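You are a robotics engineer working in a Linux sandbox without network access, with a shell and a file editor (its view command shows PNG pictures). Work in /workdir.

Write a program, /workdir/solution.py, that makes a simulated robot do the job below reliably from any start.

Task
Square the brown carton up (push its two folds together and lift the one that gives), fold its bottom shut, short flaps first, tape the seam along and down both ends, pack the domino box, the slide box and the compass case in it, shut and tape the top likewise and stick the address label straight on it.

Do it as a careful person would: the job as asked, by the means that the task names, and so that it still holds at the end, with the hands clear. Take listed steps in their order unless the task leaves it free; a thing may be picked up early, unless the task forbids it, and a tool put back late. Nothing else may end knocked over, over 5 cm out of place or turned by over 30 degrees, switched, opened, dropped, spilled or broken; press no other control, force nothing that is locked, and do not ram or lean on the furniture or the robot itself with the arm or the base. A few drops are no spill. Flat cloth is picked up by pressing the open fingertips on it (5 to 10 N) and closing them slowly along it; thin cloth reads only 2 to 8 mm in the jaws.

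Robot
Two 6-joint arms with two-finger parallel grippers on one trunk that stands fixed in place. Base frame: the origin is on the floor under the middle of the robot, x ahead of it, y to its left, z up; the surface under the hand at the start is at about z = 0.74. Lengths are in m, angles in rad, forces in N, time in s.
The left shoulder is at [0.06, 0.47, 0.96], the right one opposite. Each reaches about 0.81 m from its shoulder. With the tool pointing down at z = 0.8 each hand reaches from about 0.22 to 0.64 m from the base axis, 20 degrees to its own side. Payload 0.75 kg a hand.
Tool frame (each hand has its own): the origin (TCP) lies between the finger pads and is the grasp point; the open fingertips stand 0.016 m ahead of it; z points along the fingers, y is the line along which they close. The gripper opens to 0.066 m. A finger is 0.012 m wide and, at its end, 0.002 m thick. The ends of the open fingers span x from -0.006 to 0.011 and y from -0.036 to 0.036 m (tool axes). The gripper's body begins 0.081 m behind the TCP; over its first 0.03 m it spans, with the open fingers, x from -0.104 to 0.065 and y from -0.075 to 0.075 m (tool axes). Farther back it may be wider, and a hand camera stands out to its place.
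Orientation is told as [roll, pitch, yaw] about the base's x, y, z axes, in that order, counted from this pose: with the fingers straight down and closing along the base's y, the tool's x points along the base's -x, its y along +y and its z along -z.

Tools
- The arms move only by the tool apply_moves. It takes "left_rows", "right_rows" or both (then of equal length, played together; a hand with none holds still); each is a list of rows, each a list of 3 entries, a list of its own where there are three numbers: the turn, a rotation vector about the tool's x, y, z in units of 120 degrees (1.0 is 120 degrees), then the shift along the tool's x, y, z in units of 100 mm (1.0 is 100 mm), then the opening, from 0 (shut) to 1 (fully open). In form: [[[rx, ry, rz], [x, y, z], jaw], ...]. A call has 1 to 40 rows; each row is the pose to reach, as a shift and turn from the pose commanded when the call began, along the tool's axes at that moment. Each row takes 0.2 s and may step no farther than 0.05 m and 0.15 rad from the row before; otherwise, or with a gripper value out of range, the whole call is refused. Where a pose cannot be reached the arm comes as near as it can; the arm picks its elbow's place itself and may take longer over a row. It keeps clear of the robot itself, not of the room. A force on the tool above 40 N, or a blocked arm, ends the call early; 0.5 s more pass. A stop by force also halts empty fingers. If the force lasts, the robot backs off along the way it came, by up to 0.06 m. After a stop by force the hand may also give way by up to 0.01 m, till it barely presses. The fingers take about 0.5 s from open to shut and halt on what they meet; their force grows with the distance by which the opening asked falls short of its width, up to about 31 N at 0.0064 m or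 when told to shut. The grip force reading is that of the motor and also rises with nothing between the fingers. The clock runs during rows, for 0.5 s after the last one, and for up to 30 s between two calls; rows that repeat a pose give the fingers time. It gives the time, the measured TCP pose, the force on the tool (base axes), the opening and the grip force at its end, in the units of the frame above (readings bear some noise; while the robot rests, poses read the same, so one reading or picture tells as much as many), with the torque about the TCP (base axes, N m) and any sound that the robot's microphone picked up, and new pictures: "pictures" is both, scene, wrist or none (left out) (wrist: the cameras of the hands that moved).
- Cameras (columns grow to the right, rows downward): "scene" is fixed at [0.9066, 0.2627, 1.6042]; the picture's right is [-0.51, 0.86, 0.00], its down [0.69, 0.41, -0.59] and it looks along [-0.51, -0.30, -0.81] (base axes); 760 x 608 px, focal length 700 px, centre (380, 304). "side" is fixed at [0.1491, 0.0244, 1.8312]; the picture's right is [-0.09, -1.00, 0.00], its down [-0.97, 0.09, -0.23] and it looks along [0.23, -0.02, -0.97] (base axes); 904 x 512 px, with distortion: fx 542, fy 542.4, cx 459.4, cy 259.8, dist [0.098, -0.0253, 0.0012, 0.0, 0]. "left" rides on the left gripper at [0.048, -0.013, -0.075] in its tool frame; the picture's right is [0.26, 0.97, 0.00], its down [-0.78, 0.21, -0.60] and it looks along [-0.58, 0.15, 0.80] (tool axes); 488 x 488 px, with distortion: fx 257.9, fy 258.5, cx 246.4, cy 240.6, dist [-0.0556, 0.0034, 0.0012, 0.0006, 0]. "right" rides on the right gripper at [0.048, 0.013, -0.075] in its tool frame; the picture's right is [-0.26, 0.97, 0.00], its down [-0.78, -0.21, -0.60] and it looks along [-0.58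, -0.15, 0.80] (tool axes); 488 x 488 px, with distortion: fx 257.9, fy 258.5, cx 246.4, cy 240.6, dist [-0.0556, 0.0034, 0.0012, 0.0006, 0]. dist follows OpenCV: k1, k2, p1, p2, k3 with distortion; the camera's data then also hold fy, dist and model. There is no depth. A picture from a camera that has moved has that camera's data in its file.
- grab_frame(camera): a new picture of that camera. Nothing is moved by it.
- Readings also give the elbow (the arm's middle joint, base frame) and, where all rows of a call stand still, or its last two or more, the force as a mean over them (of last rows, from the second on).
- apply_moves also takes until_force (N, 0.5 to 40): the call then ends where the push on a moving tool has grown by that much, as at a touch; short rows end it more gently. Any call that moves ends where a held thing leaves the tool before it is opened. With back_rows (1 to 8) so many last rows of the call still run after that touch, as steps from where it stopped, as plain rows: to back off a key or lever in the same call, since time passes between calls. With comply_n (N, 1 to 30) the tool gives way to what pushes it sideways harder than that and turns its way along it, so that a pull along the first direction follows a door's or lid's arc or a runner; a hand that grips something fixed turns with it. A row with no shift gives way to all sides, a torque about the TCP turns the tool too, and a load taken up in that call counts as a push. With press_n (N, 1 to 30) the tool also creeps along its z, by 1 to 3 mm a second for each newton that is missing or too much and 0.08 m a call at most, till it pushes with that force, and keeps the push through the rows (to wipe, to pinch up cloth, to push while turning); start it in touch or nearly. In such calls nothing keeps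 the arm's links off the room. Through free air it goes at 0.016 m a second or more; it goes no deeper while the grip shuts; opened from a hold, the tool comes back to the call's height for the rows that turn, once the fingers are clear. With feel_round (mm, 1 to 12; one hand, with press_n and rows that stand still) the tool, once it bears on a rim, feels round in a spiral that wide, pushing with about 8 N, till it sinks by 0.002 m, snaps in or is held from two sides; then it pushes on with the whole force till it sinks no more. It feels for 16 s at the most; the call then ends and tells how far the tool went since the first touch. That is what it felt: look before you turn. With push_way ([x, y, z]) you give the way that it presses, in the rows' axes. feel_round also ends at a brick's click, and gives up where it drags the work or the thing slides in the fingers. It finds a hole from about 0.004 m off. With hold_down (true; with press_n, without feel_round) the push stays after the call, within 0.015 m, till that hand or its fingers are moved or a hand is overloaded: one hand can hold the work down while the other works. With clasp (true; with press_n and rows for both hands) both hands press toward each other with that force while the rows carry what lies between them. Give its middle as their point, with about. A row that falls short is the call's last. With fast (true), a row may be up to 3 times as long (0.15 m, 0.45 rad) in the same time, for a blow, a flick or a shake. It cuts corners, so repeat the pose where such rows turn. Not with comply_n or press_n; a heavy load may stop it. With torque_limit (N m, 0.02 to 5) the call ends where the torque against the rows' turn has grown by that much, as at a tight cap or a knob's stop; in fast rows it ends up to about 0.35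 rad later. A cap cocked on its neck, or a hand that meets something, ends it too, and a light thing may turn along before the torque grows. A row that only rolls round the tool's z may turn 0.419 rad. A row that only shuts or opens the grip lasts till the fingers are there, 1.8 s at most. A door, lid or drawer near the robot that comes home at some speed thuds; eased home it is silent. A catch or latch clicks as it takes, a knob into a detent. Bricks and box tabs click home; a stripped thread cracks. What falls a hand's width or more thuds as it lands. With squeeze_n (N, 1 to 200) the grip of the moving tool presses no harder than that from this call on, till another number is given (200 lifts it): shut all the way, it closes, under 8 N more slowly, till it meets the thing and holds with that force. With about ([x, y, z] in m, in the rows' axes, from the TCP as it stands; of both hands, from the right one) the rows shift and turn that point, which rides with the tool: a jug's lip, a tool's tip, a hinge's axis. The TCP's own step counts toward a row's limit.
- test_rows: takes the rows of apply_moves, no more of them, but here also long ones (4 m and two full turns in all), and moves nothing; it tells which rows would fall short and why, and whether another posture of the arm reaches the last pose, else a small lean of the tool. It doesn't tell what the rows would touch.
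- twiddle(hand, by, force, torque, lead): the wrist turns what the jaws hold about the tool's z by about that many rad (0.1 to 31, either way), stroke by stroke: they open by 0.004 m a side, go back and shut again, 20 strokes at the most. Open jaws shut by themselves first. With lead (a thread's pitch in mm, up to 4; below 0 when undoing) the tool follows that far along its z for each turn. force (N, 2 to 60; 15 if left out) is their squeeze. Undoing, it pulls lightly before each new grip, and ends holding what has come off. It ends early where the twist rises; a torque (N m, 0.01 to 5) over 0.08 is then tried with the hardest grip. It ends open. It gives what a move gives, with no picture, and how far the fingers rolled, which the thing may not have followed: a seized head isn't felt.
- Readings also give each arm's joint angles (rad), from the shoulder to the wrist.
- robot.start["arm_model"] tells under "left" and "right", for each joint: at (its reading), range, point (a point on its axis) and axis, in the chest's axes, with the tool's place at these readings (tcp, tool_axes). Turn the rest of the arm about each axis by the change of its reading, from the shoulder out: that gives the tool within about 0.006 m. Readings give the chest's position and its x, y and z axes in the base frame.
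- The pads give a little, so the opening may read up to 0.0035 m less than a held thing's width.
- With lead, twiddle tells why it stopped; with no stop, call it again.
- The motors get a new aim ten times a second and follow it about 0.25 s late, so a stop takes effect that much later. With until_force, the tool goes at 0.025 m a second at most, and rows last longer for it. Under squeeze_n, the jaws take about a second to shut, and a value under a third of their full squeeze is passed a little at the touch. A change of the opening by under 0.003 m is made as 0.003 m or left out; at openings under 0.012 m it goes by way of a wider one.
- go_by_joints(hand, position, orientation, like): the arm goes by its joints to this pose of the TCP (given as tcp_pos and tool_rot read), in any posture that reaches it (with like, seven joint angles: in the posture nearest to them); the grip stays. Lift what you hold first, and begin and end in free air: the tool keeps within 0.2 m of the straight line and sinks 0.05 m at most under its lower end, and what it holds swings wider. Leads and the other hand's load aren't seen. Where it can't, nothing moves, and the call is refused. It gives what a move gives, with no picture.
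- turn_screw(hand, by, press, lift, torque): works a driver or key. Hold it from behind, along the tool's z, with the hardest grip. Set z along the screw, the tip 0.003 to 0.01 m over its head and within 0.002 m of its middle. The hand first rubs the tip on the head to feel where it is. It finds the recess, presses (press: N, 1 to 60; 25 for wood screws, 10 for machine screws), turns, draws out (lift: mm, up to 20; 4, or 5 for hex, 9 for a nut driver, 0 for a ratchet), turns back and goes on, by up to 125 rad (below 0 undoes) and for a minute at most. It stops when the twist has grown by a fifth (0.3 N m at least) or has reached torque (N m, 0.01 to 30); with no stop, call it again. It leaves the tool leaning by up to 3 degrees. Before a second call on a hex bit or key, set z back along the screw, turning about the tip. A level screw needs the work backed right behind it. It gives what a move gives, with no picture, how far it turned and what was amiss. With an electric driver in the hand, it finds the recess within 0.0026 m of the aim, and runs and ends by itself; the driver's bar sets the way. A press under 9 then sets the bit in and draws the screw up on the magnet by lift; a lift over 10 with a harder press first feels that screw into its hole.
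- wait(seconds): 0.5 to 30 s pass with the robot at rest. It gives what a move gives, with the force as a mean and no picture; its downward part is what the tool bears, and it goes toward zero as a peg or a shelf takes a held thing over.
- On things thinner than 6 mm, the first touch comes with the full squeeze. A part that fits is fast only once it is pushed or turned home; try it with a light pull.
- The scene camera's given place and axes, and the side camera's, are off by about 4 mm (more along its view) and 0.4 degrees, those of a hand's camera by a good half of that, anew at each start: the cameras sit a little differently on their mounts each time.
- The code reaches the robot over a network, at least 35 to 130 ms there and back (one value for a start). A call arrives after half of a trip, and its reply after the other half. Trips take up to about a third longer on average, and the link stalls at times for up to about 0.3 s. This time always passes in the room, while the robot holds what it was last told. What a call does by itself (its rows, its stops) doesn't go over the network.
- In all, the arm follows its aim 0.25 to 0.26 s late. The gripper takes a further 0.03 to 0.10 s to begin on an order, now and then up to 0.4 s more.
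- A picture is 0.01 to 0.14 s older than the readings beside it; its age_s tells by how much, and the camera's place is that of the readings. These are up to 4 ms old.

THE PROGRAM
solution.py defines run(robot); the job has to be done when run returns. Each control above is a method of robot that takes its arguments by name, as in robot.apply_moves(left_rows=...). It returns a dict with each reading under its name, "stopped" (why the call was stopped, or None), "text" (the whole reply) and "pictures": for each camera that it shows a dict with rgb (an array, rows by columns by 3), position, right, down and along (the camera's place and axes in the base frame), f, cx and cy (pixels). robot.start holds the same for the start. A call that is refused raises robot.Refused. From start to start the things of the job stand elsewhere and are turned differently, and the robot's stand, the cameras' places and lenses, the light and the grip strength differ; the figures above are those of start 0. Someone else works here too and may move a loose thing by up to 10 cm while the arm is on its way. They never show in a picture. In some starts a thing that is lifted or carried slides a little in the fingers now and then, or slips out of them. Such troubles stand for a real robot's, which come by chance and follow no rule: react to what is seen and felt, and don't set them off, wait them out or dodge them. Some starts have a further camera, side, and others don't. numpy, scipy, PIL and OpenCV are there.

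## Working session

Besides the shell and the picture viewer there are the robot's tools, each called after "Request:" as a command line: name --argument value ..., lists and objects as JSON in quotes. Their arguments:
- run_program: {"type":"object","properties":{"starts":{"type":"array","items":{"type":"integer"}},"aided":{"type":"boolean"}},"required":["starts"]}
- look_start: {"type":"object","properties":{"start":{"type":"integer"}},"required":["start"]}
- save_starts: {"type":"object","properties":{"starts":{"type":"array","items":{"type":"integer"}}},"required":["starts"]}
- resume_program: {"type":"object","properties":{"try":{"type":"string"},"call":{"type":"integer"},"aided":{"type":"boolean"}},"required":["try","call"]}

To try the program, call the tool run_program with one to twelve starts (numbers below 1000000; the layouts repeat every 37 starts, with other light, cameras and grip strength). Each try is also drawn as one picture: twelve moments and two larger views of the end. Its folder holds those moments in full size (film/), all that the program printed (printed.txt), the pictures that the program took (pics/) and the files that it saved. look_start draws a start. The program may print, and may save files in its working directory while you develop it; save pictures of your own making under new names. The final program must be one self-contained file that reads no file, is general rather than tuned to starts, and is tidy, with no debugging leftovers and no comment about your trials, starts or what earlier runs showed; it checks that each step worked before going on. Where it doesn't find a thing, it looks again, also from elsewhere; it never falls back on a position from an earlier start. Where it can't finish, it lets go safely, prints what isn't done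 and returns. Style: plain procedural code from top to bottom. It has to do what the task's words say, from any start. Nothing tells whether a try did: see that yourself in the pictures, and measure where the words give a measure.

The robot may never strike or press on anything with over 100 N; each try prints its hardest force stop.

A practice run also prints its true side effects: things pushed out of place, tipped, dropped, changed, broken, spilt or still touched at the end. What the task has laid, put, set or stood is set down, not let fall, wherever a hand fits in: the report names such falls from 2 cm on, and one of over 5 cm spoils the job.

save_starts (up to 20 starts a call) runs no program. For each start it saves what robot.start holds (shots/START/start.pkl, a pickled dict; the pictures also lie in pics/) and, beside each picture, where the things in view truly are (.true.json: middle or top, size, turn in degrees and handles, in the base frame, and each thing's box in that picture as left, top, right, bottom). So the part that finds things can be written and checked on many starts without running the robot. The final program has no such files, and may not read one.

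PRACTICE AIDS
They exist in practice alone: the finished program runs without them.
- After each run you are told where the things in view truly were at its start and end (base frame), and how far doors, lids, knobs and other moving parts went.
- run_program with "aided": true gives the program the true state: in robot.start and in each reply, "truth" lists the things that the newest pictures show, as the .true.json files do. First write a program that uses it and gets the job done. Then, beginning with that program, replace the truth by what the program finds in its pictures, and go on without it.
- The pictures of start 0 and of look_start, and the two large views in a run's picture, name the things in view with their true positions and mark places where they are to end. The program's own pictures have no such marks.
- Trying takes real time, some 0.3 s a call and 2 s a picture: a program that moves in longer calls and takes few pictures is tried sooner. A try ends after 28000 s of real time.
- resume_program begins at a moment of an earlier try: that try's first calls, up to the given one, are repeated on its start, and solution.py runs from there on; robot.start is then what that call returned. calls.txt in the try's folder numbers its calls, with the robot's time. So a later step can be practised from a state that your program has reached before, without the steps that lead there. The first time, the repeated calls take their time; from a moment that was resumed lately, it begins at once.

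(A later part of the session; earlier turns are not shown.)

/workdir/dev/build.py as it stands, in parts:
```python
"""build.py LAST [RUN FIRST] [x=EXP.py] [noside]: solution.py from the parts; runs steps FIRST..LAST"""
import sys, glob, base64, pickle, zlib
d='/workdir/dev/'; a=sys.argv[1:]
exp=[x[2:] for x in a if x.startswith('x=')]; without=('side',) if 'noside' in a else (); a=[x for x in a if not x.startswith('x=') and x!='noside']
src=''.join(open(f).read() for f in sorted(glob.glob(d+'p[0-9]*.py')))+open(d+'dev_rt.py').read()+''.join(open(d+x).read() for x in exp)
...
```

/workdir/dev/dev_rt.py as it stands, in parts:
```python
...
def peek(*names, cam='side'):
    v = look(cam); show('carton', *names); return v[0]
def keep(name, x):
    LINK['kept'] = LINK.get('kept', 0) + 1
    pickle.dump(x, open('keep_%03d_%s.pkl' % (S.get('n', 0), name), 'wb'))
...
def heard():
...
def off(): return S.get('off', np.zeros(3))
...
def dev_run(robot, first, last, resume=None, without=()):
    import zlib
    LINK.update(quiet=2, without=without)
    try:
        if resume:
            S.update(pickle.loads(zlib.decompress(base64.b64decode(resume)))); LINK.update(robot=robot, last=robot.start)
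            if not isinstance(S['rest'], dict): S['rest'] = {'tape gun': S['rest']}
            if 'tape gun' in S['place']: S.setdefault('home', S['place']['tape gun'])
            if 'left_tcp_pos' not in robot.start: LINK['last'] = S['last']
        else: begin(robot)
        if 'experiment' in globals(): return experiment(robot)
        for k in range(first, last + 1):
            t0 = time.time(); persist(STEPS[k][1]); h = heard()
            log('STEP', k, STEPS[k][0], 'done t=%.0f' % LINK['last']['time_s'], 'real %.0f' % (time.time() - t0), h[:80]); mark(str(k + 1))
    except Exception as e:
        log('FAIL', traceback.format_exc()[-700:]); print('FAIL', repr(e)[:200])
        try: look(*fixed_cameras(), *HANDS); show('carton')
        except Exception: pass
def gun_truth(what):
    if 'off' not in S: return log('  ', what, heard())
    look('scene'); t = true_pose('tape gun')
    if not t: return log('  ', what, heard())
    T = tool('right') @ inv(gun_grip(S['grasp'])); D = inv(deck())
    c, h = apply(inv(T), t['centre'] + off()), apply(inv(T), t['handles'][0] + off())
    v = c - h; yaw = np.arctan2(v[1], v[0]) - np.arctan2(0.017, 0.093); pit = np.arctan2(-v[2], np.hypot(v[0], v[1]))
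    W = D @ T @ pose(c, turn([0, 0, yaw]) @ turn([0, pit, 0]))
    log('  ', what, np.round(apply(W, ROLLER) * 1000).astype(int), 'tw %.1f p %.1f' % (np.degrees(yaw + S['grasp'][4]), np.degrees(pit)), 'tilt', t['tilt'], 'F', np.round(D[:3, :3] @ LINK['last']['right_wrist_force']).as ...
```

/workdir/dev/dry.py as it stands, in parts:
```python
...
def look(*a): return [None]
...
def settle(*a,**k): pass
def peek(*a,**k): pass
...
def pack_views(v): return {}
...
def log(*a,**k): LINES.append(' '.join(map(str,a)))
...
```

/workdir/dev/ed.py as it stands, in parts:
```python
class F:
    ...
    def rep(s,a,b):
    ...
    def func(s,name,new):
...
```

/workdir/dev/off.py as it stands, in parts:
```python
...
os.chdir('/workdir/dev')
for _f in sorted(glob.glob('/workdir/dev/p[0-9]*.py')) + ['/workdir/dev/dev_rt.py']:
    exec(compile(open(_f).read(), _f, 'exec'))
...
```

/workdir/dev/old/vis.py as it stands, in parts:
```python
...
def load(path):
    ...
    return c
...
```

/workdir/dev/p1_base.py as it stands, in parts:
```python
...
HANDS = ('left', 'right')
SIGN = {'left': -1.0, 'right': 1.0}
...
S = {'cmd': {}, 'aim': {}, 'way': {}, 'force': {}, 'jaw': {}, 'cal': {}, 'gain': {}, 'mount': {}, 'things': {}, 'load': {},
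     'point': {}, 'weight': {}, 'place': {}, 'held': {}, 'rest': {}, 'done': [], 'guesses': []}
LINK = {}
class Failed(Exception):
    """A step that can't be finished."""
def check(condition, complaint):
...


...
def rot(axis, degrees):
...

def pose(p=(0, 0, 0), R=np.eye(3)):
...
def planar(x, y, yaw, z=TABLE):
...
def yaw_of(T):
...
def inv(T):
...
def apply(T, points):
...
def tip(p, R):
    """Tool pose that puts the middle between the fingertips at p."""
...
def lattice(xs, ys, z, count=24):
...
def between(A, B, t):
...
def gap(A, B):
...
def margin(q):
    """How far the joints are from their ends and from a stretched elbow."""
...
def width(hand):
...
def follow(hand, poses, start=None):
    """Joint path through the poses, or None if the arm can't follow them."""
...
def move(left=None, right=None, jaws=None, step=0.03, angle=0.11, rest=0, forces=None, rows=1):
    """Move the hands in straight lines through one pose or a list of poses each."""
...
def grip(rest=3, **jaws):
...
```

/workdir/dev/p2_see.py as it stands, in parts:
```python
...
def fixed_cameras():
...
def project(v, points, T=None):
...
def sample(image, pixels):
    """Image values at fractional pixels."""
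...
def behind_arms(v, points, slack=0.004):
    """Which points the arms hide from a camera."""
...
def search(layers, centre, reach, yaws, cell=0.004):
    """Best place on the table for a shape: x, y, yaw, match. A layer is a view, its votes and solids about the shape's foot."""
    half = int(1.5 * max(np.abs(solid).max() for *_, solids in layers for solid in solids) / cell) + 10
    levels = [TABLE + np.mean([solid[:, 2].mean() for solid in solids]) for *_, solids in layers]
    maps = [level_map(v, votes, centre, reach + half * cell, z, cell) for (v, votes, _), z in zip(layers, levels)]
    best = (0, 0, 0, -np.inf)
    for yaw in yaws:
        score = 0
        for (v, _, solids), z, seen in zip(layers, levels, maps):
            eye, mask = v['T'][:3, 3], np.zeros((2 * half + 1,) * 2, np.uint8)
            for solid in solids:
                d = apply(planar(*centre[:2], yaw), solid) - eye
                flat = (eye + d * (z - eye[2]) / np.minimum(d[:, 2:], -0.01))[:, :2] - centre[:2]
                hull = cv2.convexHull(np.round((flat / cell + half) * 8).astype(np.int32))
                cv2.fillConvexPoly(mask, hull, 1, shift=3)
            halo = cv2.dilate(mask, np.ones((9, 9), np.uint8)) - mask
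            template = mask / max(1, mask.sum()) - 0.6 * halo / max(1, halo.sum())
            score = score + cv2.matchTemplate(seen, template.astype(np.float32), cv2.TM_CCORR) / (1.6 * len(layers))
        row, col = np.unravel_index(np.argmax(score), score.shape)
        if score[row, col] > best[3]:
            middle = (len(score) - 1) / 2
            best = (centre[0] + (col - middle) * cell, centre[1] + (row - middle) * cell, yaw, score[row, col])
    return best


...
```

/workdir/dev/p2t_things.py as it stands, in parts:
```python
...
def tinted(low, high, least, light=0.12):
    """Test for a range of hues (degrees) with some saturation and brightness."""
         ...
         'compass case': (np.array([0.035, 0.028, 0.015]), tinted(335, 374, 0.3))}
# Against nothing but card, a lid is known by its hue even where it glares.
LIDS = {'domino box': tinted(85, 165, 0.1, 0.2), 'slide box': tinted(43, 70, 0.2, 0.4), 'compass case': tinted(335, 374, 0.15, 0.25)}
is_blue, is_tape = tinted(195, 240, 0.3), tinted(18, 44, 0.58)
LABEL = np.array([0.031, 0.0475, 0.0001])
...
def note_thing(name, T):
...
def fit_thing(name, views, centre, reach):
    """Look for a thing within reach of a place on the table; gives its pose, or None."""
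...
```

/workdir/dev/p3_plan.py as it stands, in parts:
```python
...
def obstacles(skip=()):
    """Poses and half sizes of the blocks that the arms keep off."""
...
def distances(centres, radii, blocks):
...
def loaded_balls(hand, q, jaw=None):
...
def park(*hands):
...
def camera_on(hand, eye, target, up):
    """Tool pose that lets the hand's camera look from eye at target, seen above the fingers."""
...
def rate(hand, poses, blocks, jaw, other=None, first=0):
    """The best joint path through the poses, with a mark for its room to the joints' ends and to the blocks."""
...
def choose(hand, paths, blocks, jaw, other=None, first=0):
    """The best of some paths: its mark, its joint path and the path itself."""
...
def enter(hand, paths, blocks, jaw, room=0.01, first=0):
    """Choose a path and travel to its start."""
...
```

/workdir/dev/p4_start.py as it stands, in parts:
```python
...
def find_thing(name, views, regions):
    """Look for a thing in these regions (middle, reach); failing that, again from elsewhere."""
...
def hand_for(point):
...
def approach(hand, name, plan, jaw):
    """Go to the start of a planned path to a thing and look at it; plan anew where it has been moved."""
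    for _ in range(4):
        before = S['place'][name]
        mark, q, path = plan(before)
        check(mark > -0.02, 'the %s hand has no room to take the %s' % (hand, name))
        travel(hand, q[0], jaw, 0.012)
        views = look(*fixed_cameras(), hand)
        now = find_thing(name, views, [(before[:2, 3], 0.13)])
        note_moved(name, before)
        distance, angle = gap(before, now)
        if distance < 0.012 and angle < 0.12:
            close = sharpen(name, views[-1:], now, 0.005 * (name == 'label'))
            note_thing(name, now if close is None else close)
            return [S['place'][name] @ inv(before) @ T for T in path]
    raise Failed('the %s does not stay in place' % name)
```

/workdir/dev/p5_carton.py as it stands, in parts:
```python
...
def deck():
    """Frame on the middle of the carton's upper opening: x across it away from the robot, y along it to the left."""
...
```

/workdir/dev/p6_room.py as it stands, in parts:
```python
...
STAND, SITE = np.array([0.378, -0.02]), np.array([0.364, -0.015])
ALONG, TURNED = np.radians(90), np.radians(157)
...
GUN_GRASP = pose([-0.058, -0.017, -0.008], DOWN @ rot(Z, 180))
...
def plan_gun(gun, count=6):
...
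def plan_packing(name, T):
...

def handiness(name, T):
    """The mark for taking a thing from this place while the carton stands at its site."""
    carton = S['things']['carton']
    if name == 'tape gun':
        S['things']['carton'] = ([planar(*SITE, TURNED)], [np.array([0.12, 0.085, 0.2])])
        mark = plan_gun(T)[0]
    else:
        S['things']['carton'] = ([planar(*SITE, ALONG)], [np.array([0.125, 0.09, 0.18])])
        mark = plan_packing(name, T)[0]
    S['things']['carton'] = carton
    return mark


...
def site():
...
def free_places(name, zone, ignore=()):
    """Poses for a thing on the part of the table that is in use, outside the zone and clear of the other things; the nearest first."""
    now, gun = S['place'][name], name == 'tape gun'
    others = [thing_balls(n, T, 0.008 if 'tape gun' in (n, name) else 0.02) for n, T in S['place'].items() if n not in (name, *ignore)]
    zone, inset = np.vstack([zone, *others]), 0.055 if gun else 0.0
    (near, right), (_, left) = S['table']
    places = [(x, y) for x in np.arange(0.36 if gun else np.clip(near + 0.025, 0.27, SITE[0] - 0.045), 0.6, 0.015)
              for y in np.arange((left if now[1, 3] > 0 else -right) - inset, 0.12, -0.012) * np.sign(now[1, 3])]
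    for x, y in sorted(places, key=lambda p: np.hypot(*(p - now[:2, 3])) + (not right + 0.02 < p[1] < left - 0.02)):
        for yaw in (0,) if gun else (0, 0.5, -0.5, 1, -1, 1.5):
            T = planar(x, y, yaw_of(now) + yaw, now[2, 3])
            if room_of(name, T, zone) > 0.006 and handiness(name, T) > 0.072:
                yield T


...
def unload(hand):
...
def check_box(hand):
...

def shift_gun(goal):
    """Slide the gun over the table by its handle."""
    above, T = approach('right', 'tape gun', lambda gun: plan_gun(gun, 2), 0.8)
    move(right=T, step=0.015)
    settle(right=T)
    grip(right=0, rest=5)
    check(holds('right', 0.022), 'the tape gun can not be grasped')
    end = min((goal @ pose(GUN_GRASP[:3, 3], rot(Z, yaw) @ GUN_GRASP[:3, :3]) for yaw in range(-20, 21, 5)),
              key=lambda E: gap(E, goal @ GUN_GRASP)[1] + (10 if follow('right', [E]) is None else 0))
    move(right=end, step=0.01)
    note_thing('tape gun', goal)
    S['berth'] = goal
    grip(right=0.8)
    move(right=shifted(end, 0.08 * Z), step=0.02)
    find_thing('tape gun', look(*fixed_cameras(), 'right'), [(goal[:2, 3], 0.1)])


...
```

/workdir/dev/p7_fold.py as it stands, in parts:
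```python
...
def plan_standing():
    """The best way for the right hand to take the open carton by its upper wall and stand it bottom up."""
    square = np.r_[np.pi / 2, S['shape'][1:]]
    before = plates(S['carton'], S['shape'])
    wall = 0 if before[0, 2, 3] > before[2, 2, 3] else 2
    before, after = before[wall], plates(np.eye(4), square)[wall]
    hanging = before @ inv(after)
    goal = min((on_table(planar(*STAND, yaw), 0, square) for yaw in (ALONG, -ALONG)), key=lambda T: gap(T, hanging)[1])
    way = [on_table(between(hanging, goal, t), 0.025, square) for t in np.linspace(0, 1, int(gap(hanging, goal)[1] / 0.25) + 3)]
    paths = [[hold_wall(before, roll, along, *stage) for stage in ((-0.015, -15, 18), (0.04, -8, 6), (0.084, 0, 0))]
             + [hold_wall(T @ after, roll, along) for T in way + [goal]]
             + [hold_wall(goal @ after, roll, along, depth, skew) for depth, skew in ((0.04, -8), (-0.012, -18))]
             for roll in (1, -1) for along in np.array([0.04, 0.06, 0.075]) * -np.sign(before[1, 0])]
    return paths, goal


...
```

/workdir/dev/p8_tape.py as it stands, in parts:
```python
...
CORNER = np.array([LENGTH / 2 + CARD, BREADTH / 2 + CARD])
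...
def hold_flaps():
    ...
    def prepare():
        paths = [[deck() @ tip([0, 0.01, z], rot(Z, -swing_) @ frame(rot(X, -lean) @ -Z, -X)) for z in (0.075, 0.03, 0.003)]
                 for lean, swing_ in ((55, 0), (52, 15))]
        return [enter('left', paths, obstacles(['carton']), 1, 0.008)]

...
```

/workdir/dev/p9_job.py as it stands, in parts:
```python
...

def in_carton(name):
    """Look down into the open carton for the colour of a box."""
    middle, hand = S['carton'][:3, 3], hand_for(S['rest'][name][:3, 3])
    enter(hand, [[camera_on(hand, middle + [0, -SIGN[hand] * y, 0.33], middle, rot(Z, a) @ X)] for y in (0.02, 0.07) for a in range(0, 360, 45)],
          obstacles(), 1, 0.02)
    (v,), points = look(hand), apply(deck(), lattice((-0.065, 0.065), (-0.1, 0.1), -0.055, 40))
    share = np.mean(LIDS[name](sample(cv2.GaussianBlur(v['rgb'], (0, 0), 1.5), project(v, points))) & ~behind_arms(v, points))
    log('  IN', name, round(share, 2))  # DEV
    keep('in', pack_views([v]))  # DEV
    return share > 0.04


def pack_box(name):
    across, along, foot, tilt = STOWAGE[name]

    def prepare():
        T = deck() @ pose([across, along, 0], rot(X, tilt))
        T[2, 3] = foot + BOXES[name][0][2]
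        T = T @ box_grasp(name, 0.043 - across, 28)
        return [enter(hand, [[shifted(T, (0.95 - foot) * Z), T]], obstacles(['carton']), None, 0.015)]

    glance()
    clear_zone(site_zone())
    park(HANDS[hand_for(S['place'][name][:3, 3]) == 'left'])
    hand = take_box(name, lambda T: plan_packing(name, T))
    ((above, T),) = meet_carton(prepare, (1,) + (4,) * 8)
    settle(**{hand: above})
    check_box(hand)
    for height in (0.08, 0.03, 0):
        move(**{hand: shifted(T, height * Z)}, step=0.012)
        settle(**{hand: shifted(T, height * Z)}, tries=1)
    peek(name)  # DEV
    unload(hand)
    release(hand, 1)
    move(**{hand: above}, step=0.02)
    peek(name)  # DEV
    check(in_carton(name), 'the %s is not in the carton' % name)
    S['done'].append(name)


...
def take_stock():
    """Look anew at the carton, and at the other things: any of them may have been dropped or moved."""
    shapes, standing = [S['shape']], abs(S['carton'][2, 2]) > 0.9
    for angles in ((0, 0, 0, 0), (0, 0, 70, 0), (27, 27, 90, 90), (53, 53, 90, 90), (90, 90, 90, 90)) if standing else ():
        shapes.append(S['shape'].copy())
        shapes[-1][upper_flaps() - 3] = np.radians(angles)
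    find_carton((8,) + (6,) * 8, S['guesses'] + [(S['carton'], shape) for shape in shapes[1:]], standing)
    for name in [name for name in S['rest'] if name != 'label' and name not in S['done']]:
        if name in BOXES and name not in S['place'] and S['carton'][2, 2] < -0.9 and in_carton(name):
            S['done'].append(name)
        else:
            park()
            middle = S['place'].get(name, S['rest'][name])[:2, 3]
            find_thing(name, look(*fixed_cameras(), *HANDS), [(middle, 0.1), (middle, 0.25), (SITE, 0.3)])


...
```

```bash
cd /workdir/dev; cat /tmp/in2.py; sed -n 1,110p p2_see.py
```

```text
exec(open('/workdir/dev/off.py').read())
for f in sorted(glob.glob('/workdir/runs/08[2-8]_*/keep_*_in.pkl')):
    K=kept(f.split('/')[3],int(f.split('keep_')[1][:3])); v=K['views'][0]
    points=apply(deck(), lattice((-0.075, 0.075), (-0.11, 0.11), -0.055, 40))
    rgb=np.log(sample(cv2.GaussianBlur(v['rgb'], (0, 0), 1.5), project(v, points))[~behind_arms(v, points)]+10)
    t=-np.diff(rgb,axis=1); red,yellow=(t-np.median(t,0)).T
    print(f.split('/')[3][:12], len([n for n in S['done'] if n in BOXES]), 'D %.2f S %.2f C %.2f'%(np.mean(red<-0.3), np.mean((np.abs(red+0.05)<0.15)&(yellow>0.25)), np.mean((red>0.25)&(yellow<-0.1))), 'S2 %.2f'%np.mean((red<0)&(red>-0.25)&(yellow>0.15)),end=' | ' if len([n for n in S['done'] if n in BOXES])<2 else '\n')

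# ----------------------------------------------------------------- cameras

FIXED_PRIOR = np.r_[[0.005] * 3, np.radians([0.4] * 3)]
TABLE_COLOUR, CARD_COLOUR = np.array([119, 100, 84]), np.array([188, 150, 104])


def view(name, picture):
    """A picture with what is needed to place its camera."""
    axes = np.column_stack([picture['right'], picture['down'], picture['along']])
    u, _, vt = np.linalg.svd(axes)
    v = {'name': name, 'rgb': np.asarray(picture['rgb'], np.float32) * S['gain'].get(name, 1), 'told': pose(picture['position'], u @ vt),
         'f': np.array([picture['f'], picture.get('fy', picture['f'])]),
         'c': np.array([picture['cx'], picture['cy']]), 'dist': np.array(picture.get('dist', np.zeros(5)), float),
         'q': {hand: joints(hand) for hand in HANDS}, 'width': {hand: width(hand) for hand in HANDS}}
    if name in HANDS:
        v['told'] = inv(read_pose(name, LINK['last'])) @ v['told']
    v['T'] = camera_pose(v, S['cal'][name])
    return v


def camera_pose(v, cal):
    if v['name'] in HANDS:
        return fk(v['name'], v['q'][v['name']], cal) @ v['told'] @ small(cal[12:])
    return v['told'] @ small(cal)


def look(*names):
    return [view(name, call('grab_frame', camera=name)['pictures'][name]) for name in names]


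def fixed_cameras():
    return [name for name in ('side', 'scene') if name in S['cal']]


def project(v, points, T=None):
    T = v['T'] if T is None else T
    p = (np.asarray(points, float) - T[:3, 3]) @ T[:3, :3]
    z = np.maximum(p[..., 2], 1e-4)
    x, y = p[..., 0] / z, p[..., 1] / z
    k1, k2, p1, p2, k3 = v['dist']
    r = np.minimum(x * x + y * y, 3.0)
    g = 1 + r * (k1 + r * (k2 + r * k3))
    return np.stack([x * g + 2 * p1 * x * y + p2 * (r + 2 * x * x),
                     y * g + p1 * (r + 2 * y * y) + 2 * p2 * x * y], -1) * v['f'] + v['c']


def inside(v, pixels, border=0):
    rows, cols = v['rgb'].shape[:2]
    return np.all((pixels >= border) & (pixels <= [cols - 1 - border, rows - 1 - border]), -1)


def rays(v, pixels):
    K = np.array([[v['f'][0], 0, v['c'][0]], [0, v['f'][1], v['c'][1]], [0, 0, 1]])
    xy = cv2.undistortPoints(np.asarray(pixels, float).reshape(-1, 1, 2), K, v['dist'])[:, 0]
    return np.c_[xy, np.ones(len(xy))] @ v['T'][:3, :3].T


def on_level(v, pixels, z):
    d = rays(v, pixels)
    return v['T'][:3, 3] + d * ((z - v['T'][2, 3]) / d[:, 2:])


def sample(image, pixels):
    """Image values at fractional pixels."""
    flat = pixels.reshape(-1, 2)[:, ::-1].T
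    if image.ndim == 2:
        return map_coordinates(image, flat, order=1, mode='nearest').reshape(pixels.shape[:-1])
    return np.stack([sample(image[..., k], pixels) for k in range(image.shape[2])], -1)


def hsv(rgb):
    rgb = np.asarray(rgb, np.float32)
    out = cv2.cvtColor(rgb.reshape(-1, 1, 3) / 255, cv2.COLOR_RGB2HSV).reshape(rgb.shape) if rgb.size else rgb
    return out[..., 0], out[..., 1], out[..., 2]


def balance(views, points, colour, rank=50):
    """Set a camera's colour balance so that these points, at that rank of yellowness, have the given colour."""
    seen = []
    for v in views:
        pixels = project(v, points)
        seen.append(sample(v['rgb'], pixels[inside(v, pixels, 2) & ~behind_arms(v, points, 0.015)]))
    seen = np.vstack(seen) + 1
    seen = seen[(seen[:, 0] > 1.03 * seen[:, 1]) & (seen[:, 1] > seen[:, 2])]
    if len(seen) < 20:
        return
    seen = seen[np.argsort(seen[:, 1] / seen[:, 2])][len(seen) * (rank - 20) // 100:len(seen) * (rank + 20) // 100]
    gain = (colour / (np.median(seen / seen[:, 1:2], 0) * np.median(seen[:, 1]))).astype(np.float32)
    S['gain'][views[0]['name']] = S['gain'].get(views[0]['name'], 1) * gain
    for v in views:
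        v['rgb'] = v['rgb'] * gain
        v.pop('soft', None)


def is_card(rgb):
    """The offset makes up for colours being deeper in the shade."""
    r, g, b = np.moveaxis(np.log(rgb + 60), -1, 0)
    return (r - g > 0.07) & (r - g < 0.245) & (g - b > 0.16) & (g - b < 0.42)


def is_robot(rgb):
    _, s, v = hsv(rgb)
    return (v < 0.17) | ((s < 0.14) & (v < 0.5))


def arm_balls(hand, q, opening):
    """An arm and its hand as balls: centres and radii. The fingers' balls come first."""
    F = chain(hand, q)
    parts = [[x, side * (opening / 2 + y), z, r] for side in (-1, 1) for x, y, z, r in (
```

```bash
cd /workdir/dev; python3 /tmp/in2.py 2>&1 | cut -c1-220 | tail -32
```

```text
082_start1 0 D 0.14 S 0.01 C 0.00 S2 0.02 | 082_start1 1 D 0.13 S 0.17 C 0.00 S2 0.12 | 082_start1 2 D 0.13 S 0.10 C 0.09 S2 0.05
082_start22 0 D 0.18 S 0.00 C 0.00 S2 0.00 | 082_start22 1 D 0.18 S 0.05 C 0.00 S2 0.03 | 082_start22 2 D 0.11 S 0.10 C 0.10 S2 0.06
082_start3 0 D 0.18 S 0.00 C 0.00 S2 0.01 | 082_start3 1 D 0.18 S 0.15 C 0.00 S2 0.10 | 082_start3 2 D 0.09 S 0.11 C 0.10 S2 0.07
082_start30 0 D 0.19 S 0.00 C 0.00 S2 0.01 | 082_start30 1 D 0.18 S 0.17 C 0.00 S2 0.09 | 082_start30 2 D 0.11 S 0.09 C 0.10 S2 0.06
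082_start7 0 D 0.16 S 0.00 C 0.00 S2 0.03 | 082_start7 1 D 0.14 S 0.09 C 0.00 S2 0.10 | 082_start7 2 D 0.13 S 0.10 C 0.09 S2 0.05
083_start22 0 D 0.18 S 0.00 C 0.00 S2 0.00 | 083_start22 1 D 0.18 S 0.05 C 0.00 S2 0.02 | 083_start22 2 D 0.12 S 0.08 C 0.10 S2 0.05
085_start14 0 D 0.17 S 0.00 C 0.00 S2 0.00 | 085_start14 1 D 0.18 S 0.06 C 0.00 S2 0.07 | 085_start14 2 D 0.11 S 0.09 C 0.11 S2 0.06
085_start2 0 D 0.19 S 0.00 C 0.00 S2 0.00 | 085_start2 1 D 0.19 S 0.04 C 0.00 S2 0.04 | 085_start2 2 D 0.12 S 0.08 C 0.08 S2 0.05
085_start22 0 D 0.18 S 0.00 C 0.00 S2 0.00 | 085_start22 1 D 0.18 S 0.14 C 0.00 S2 0.12 | 085_start22 2 D 0.11 S 0.11 C 0.08 S2 0.04
085_start25 0 D 0.18 S 0.00 C 0.00 S2 0.00 | 085_start25 1 D 0.18 S 0.16 C 0.00 S2 0.10 | 085_start25 2 D 0.10 S 0.12 C 0.08 S2 0.05
085_start34 0 D 0.14 S 0.04 C 0.00 S2 0.03 | 085_start34 1 D 0.13 S 0.07 C 0.00 S2 0.05 | 085_start34 2 D 0.14 S 0.07 C 0.09 S2 0.02
085_start4 0 D 0.14 S 0.01 C 0.00 S2 0.03 | 085_start4 1 D 0.13 S 0.17 C 0.00 S2 0.13 | 085_start4 2 D 0.11 S 0.10 C 0.06 S2 0.04
088_start0 0 D 0.18 S 0.00 C 0.00 S2 0.01 | 088_start0 1 D 0.18 S 0.05 C 0.00 S2 0.06 | 088_start0 1 D 0.18 S 0.07 C 0.00 S2 0.06 | 088_start10 0 D 0.16 S 0.00 C 0.00 S2 0.00 | 088_start10 1 D 0.16 S 0.15 C 0.00 S2 0.03 
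088_start26 0 D 0.17 S 0.00 C 0.00 S2 0.00 | 088_start26 1 D 0.17 S 0.17 C 0.00 S2 0.09 | 088_start26 2 D 0.10 S 0.09 C 0.10 S2 0.03
088_start30 0 D 0.14 S 0.01 C 0.00 S2 0.03 | 088_start30 1 D 0.12 S 0.08 C 0.00 S2 0.09 | 088_start30 2 D 0.13 S 0.09 C 0.10 S2 0.03
088_start33 0 D 0.18 S 0.00 C 0.00 S2 0.00 | 088_start33 1 D 0.18 S 0.07 C 0.00 S2 0.08 | 088_start33 2 D 0.10 S 0.09 C 0.09 S2 0.04
088_start38 0 D 0.18 S 0.00 C 0.00 S2 0.00 | 088_start38 1 D 0.17 S 0.16 C 0.00 S2 0.10 | 088_start38 2 D 0.09 S 0.10 C 0.09 S2 0.04
088_start6 0 D 0.19 S 0.00 C 0.00 S2 0.01 | 088_start6 1 D 0.18 S 0.05 C 0.00 S2 0.07 | 088_start6 2 D 0.10 S 0.09 C 0.10 S2 0.06
088_start8 0 D 0.15 S 0.00 C 0.00 S2 0.02 | 088_start8 1 D 0.14 S 0.17 C 0.00 S2 0.08 | 088_start8 2 D 0.12 S 0.10 C 0.08 S2 0.03
```

```bash
cd /workdir/dev; mkdir -p old/v16; cp p*.py dev_rt.py build.py dry.py old/v16/; cat > /tmp/e9.py <<'E'
from ed import F
with F('p7_fold.py') as f:
    f.rep("((-0.015, -15, 18), (0.04, -8, 6), (0.084, 0, 0))", "((-0.015, -15, 28), (0.04, -8, 12), (0.084, 0, 0))")
with F('p8_tape.py') as f:
    f.rep("((55, 0), (52, 15))", "((46, 0), (52, 15))")
with F('p4_start.py') as f:
    f.rep("""            return [S['place'][name] @ inv(before) @ T for T in path]
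""", """            path = [S['place'][name] @ inv(before) @ T for T in path]
            if follow(hand, path) is not None:
                return path
""")
with F('p6_room.py') as f:
    f.func('handiness', '''def handiness(name, T):
    """The mark for taking a thing from this place while the carton stands at its site."""
    carton = S['things']['carton']
    if name == 'tape gun':
        S['things']['carton'] = ([planar(*SITE, TURNED)], [np.array([0.12, 0.085, 0.2])])
        mark, path, _ = plan_gun(T)
    else:
        S['things']['carton'] = ([planar(*SITE, ALONG)], [np.array([0.125, 0.09, 0.18])])
        mark, path, _ = plan_packing(name, T)
    S['things']['carton'] = carton
    return min([mark] + [margin(q) - 0.03 for q in path or ()])
''')
    f.rep("""    (near, right), (_, left) = S['table']
""", """    (near, right), (_, left), side = *S['table'], 1 if now[1, 3] > 0 and not gun else -1
    yaws = yaw_of(S['home']) + np.array([0, 0.15, -0.15]) if gun else yaw_of(now) + np.array([0, 0.5, -0.5, 1, -1, 1.5])
""")
    f.rep("np.arange((left if now[1, 3] > 0 else -right) - inset, 0.12, -0.012) * np.sign(now[1, 3])]", "np.arange((left if side > 0 else -right) - inset, 0.12, -0.012) * side]")
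    f.rep("""        for yaw in (0,) if gun else (0, 0.5, -0.5, 1, -1, 1.5):
            T = planar(x, y, yaw_of(now) + yaw, now[2, 3])
""", """        for yaw in yaws:
            T = planar(x, y, yaw, now[2, 3])
""")
    f.func('shift_gun', '''def plan_sliding(gun, goal):
    """A way to take the gun's handle, and a pose on the way to the goal as far as which the arm can slide it."""
    blocks = obstacles(['tape gun'])
    grasps = [GUN_GRASP] + [tip([x, -0.017, -0.014], rot(X, roll) @ rot(Y, pitch) @ rot(Z, half) @ GUN_GRASP[:3, :3])
                            for roll in (0, 20, -20) for pitch in (0, -25, 25, -45) for x in (-0.075, -0.12) for half in (0, 180)]
    options = [(choose('right', [[gun @ G @ pose(-0.08 * Z), gun @ G]], blocks, 0.8, first=14), G) for G in grasps]
    for share, yaw in ((1, 0), (1, 8), (1, -8), (1, 16), (1, -16), (0.6, 0), (0.3, 0)):
        end = between(gun, goal @ pose(R=rot(Z, yaw)), share)
        for option, G in options:
            path = [between(gun, end, t) @ G for t in np.linspace(0, 1, 6)] + [end @ G @ pose(-0.08 * Z)]
            if option[0] > 0.05 and rate('right', path, blocks, 0.8, first=14)[0] > 0.05:
                return option, end
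    raise Failed('the tape gun is out of reach')


def shift_gun(goal):
    """Slide the gun over the table by its handle, in several goes where the arm can't do it in one."""
    ends = []

    def plan(gun):
        option, end = plan_sliding(gun, goal)
        ends.append(end)
        return option

    for _ in range(4):
        above, T = approach('right', 'tape gun', plan, 0.8)
        move(right=T, step=0.015)
        settle(right=T)
        grip(right=0, rest=5)
        check(0.012 < width('right') < 0.036, 'the tape gun can not be grasped')
        gun = S['place']['tape gun']
        path = [between(gun, ends[-1], t) @ inv(gun) @ T for t in np.linspace(0, 1, 6)]
        move(right=path[1:], step=0.01)
        note_thing('tape gun', ends[-1])
        grip(right=0.8)
        move(right=path[-1] @ inv(T) @ above, step=0.02)
        distance, angle = gap(goal, find_thing('tape gun', look(*fixed_cameras(), 'right'), [(ends[-1][:2, 3], 0.1)]))
        if distance < 0.02 and angle < 0.35:
            S['berth'] = ends[-1]
            return
    raise Failed('the tape gun does not slide')
''')
with F('p9_job.py') as f:
    f.func('in_carton', '''def in_carton(name):
    """Look down into the open carton for the colour of a box, as it stands out from the card."""
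    middle, hand = S['carton'][:3, 3], hand_for(S['rest'][name][:3, 3])
    enter(hand, [[camera_on(hand, middle + [0, -SIGN[hand] * y, 0.33], middle, rot(Z, a) @ X)] for y in (0.02, 0.07) for a in range(0, 360, 45)],
          obstacles(), 1, 0.02)
    (v,), points = look(hand), apply(deck(), lattice((-0.075, 0.075), (-0.11, 0.11), -0.055, 40))
    rgb = sample(cv2.GaussianBlur(v['rgb'], (0, 0), 1.5), project(v, points))[~behind_arms(v, points)]
    tint = -np.diff(np.log(rgb + 10))
    red, yellow = (tint - np.median(tint, 0)).T
    share = np.mean({'domino box': red < -0.3, 'slide box': (np.abs(red + 0.05) < 0.15) & (yellow > 0.25),
                     'compass case': (red > 0.25) & (yellow < -0.1)}[name])
    log('  IN', name, round(share, 2))  # DEV
    keep('in', pack_views([v]))  # DEV
    return share > 0.025


def lies_outside(name):
    """Look for a box on the table round the carton."""
    park()
    T = fit_thing(name, look(*fixed_cameras(), *HANDS), SITE, 0.4)
    return T is not None and np.any(np.abs(apply(inv(deck()), T[:3, 3])[1::-1]) > CORNER)
''')
    f.rep("""    peek(name)  # DEV
    unload(hand)
""", """    peek(name)  # DEV
    check_box(hand)
    unload(hand)
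""")
    f.rep("check(in_carton(name), 'the", "check(in_carton(name) or not lies_outside(name), 'the")
    f.rep("S['carton'][2, 2] < -0.9 and in_carton(name)", "S['carton'][2, 2] < -0.9 and not lies_outside(name) and in_carton(name)")
with F('p2t_things.py') as f:
    f.rep("""# Against nothing but card, a lid is known by its hue even where it glares.
LIDS = {'domino box': tinted(85, 165, 0.1, 0.2), 'slide box': tinted(43, 70, 0.2, 0.4), 'compass case': tinted(335, 374, 0.15, 0.25)}
""", "")
with F('dev_rt.py') as f:
    f.rep("    v = look(cam); show", "    if LINK.get('lean'): return\n    v = look(cam); show")
    f.rep("    if 'off' not in S: return log('  ', what, heard())", "    if 'off' not in S or LINK.get('lean'): return log('  ', what, heard())")
    f.rep("LINK.update(quiet=2, without=without)", "LINK.update(quiet=2, without=without, lean='lean' in without)")
with F('build.py') as f:
    f.rep("without=('side',) if 'noside' in a else (); a=[x for x in a if not x.startswith('x=') and x!='noside']", "without=tuple(x.replace('noside','side') for x in a if x in('noside','lean')); a=[x for x in a if not x.startswith('x=') and x not in('noside','lean')]")
E
PYTHONPATH=. python3 /tmp/e9.py; cat dryall.sh; cat > /tmp/sg.py <<'E'
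exec(open('/workdir/dev/off.py').read())
import time
S.clear(); S.update(pickle.load(open('/workdir/runs/088_start21/mark_7.pkl','rb')))
print(S['place']['tape gun'][:2,3],np.degrees(yaw_of(S['place']['tape gun'])), S['berth'][:2,3])
goal=S['berth']
for x,y,a in ((0.645,-0.16,95),(0.6,-0.1,0),(0.6,-0.2,-90),(0.55,-0.2,180),(0.5,-0.25,140),(0.5,-0.25,-140),(0.62,0.0,60),(0.3,-0.25,60),(0.65,-0.3,0)):
    gun=planar(x,y,np.radians(a),0.769); out=[]; t=time.time()
    try:
      for k in range(4):
        o,end=plan_sliding(gun,goal); out.append('%.2f (%.2f,%.2f,%.0f)'%(o[0],*end[:2,3],np.degrees(yaw_of(end)))); gun=end
        if gap(end,goal)[0]<0.02: break
    except Failed as e: out.append(str(e))
    print(x,y,a,*out,'%.1f s'%(time.time()-t))
E
python3 /tmp/sg.py
```

```text
#!/bin/bash
cd /workdir/dev
SH=${SH-1} OMP_NUM_THREADS=1 LOW=${LOW--0.02} python3 dry.py n $(seq 0 18) > /tmp/d1.txt 2>&1 &
SH=${SH-1} OMP_NUM_THREADS=1 LOW=${LOW--0.02} python3 dry.py n $(seq 19 36) > /tmp/d2.txt 2>&1; wait
cat /tmp/d1.txt /tmp/d2.txt | sed 's/compass case/C/g; s/tape gun/G/g; s/slide box/S/g; s/domino box/D/g; s/cpu [0-9]*//; s/t=[0-9]* //; s/\[[^]]*\]//g' | tr -s ' ' | cut -c1-220 | tr '\n' '|'; echo
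[ 0.48   -0.3742] 5.910439800675806 [ 0.48   -0.3742]
0.645 -0.16 95 the tape gun is out of reach 0.1 s
0.6 -0.1 0 0.09 (0.48,-0.37,6) 0.1 s
0.6 -0.2 -90 0.33 (0.48,-0.37,6) 0.1 s
0.55 -0.2 180 0.27 (0.48,-0.37,6) 0.0 s
0.5 -0.25 140 0.37 (0.48,-0.37,6) 0.1 s
0.5 -0.25 -140 0.25 (0.48,-0.37,6) 0.1 s
0.62 0.0 60 0.08 (0.48,-0.37,6) 0.1 s
0.3 -0.25 60 0.46 (0.48,-0.37,6) 0.1 s
0.65 -0.3 0 0.27 (0.48,-0.37,6) 0.1 s
```

```bash
cd /workdir/dev; sed -i 's/for roll in (0, 20, -20) for pitch/for roll in (0, 20, -20, 35, -35) for pitch/' p6_room.py; python3 /tmp/sg.py | head -3; ./dryall.sh
```

```text
[ 0.48   -0.3742] 5.910439800675806 [ 0.48   -0.3742]
0.645 -0.16 95 the tape gun is out of reach 0.2 s
0.6 -0.1 0 0.09 (0.48,-0.37,6) 0.1 s
0 ok l-turn_over:-0.36 S D |1 step 2 the G can not be grasped C D G |2 step 2 the G can not be grasped C G |3 ok l-turn_over:-0.36 l-pack_box:-0.04 C C |4 step 2 the G can not be grasped G |5 ok l-turn_over:-0.36|6 step 2 the G can not be grasped C S G |7 ok l-turn_over:-0.36 l-pack_box:-0.09|8 ok l-turn_over:-0.36 C S |9 ok l-turn_over:-0.36|10 step 2 the G can not be grasped S G |11 ok l-turn_over:-0.36|12 ok l-turn_over:-0.36 D |13 step 2 the G can not be grasped G |14 step 2 the G can not be grasped G |15 ok l-turn_over:-0.36|16 step 2 the G can not be grasped C S D G |17 ok l-turn_over:-0.36|18 ok l-turn_over:-0.36|19 ok l-turn_over:-0.36|20 step 2 the G can not be grasped D G |21 step 2 the G can not be grasped S G |22 step 2 the G can not be grasped C G |23 step 2 the G can not be grasped G |24 step 2 the G can not be grasped D G |25 ok l-turn_over:-0.36 l-pack_box:-0.04|26 step 2 the G can not be grasped G |27 ok l-turn_over:-0.36 S D |28 step 2 the G can not be grasped S G |29 ok l-turn_over:-0.36 l-pack_box:-0.03|30 step 2 the G can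 not be grasped G |31 ok l-turn_over:-0.36 S |32 ok l-turn_over:-0.36 C S |33 step 2 the G can not be grasped G |34 ok l-turn_over:-0.36|35 step 2 the G can not be grasped D G |36 ok l-turn_over:-0.36|
```

```bash
cd /workdir/dev; sed -i "s/check(0.012 < width('right') < 0.036, 'the tape gun can not/check(holds('right', 0.025), 'the tape gun can not/" p6_room.py; cat > /tmp/sg2.py <<'E'
exec(open('/workdir/dev/off.py').read())
S.clear(); S.update(pickle.load(open('/workdir/runs/088_start21/mark_7.pkl','rb')))
gun=planar(0.645,-0.16,np.radians(95),0.769); R=[]
for roll in (0,20,-20,35,-35):
  for pitch in (0,-25,25,-45):
    for x in (-0.075,-0.12):
      for half in (0,180):
        G=tip([x, -0.017, -0.014], rot(X, roll) @ rot(Y, pitch) @ rot(Z, half) @ GUN_GRASP[:3, :3])
        m,q,p=choose('right', [[gun @ G @ pose(-0.08 * Z), gun @ G]], obstacles(['tape gun']), 0.8, first=14)
        if q: R.append((round(m,2),roll,pitch,x,half,round(min(margin(a) for a in q),2),[round(1000*min(distances(*[b[14:] for b in loaded_balls('right',a,0.8)],bl).min() for a in q)) for bl in ([x[None] for x in TABLE_TOP],[np.array(x) for x in S['things']['board']],S['things']['carton'])]))
for r in sorted(R)[::-1][:8]: print(r)
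E
python3 /tmp/sg2.py; ls /workdir/runs/088_start21/film | head -20
```

```text
(np.float64(-0.01), -35, 0, -0.075, 180, np.float64(0.26), [47, -1, 77])
(np.float64(-0.07), -35, 0, -0.075, 0, np.float64(0.26), [47, -1, 108])
(np.float64(-0.08), -35, 0, -0.12, 180, np.float64(0.3), [47, -4, 101])
(np.float64(-0.14), -35, 0, -0.12, 0, np.float64(0.31), [47, -4, 149])
(np.float64(-0.33), -35, 25, -0.12, 180, np.float64(0.11), [33, -15, 60])
(np.float64(-0.36), -35, 25, -0.12, 0, np.float64(0.12), [34, -13, 62])
(np.float64(-0.4), -35, -25, -0.075, 180, np.float64(0.27), [34, -19, 136])
(np.float64(-0.47), -35, -25, -0.075, 0, np.float64(0.26), [33, -20, 174])
00_0s.png
01_98s.png
02_171s.png
03_375s.png
04_435s.png
05_487s.png
06_531s.png
07_558s.png
08_587s.png
09_618s.png
10_647s.png
11_650s.png
```

```bash
cd /workdir/dev; ./dryall.sh
```

```text
0 ok l-turn_over:-0.36 S D |1 ok l-turn_over:-0.36 C D G |2 ok l-turn_over:-0.36 C G |3 ok l-turn_over:-0.36 l-pack_box:-0.04 C C |4 ok l-turn_over:-0.36 G |5 ok l-turn_over:-0.36|6 ok l-turn_over:-0.36 C S G |7 ok l-turn_over:-0.36 l-pack_box:-0.09|8 ok l-turn_over:-0.36 C S |9 ok l-turn_over:-0.36|10 ok l-turn_over:-0.36 S G |11 ok l-turn_over:-0.36|12 ok l-turn_over:-0.36 D |13 ok l-turn_over:-0.36 G |14 ok l-turn_over:-0.36 G |15 ok l-turn_over:-0.36|16 ok l-square_up:-0.07 l-turn_over:-0.36 C S D G |17 ok l-turn_over:-0.36|18 ok l-turn_over:-0.36|19 ok l-turn_over:-0.36|20 ok l-turn_over:-0.36 D G |21 ok l-turn_over:-0.36 S G |22 ok l-turn_over:-0.36 C G |23 ok l-turn_over:-0.36 G |24 ok l-turn_over:-0.36 D G |25 ok l-turn_over:-0.36 l-pack_box:-0.04|26 ok l-turn_over:-0.36 G |27 ok l-turn_over:-0.36 S D |28 ok l-turn_over:-0.36 S G |29 ok l-turn_over:-0.36 l-pack_box:-0.03|30 ok l-turn_over:-0.36 G |31 ok l-turn_over:-0.36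 S |32 ok l-turn_over:-0.36 C S |33 ok l-turn_over:-0.36 G |34 ok l-turn_over:-0.36|35 ok l-turn_over:-0.36 D G |36 ok l-turn_over:-0.36|
```

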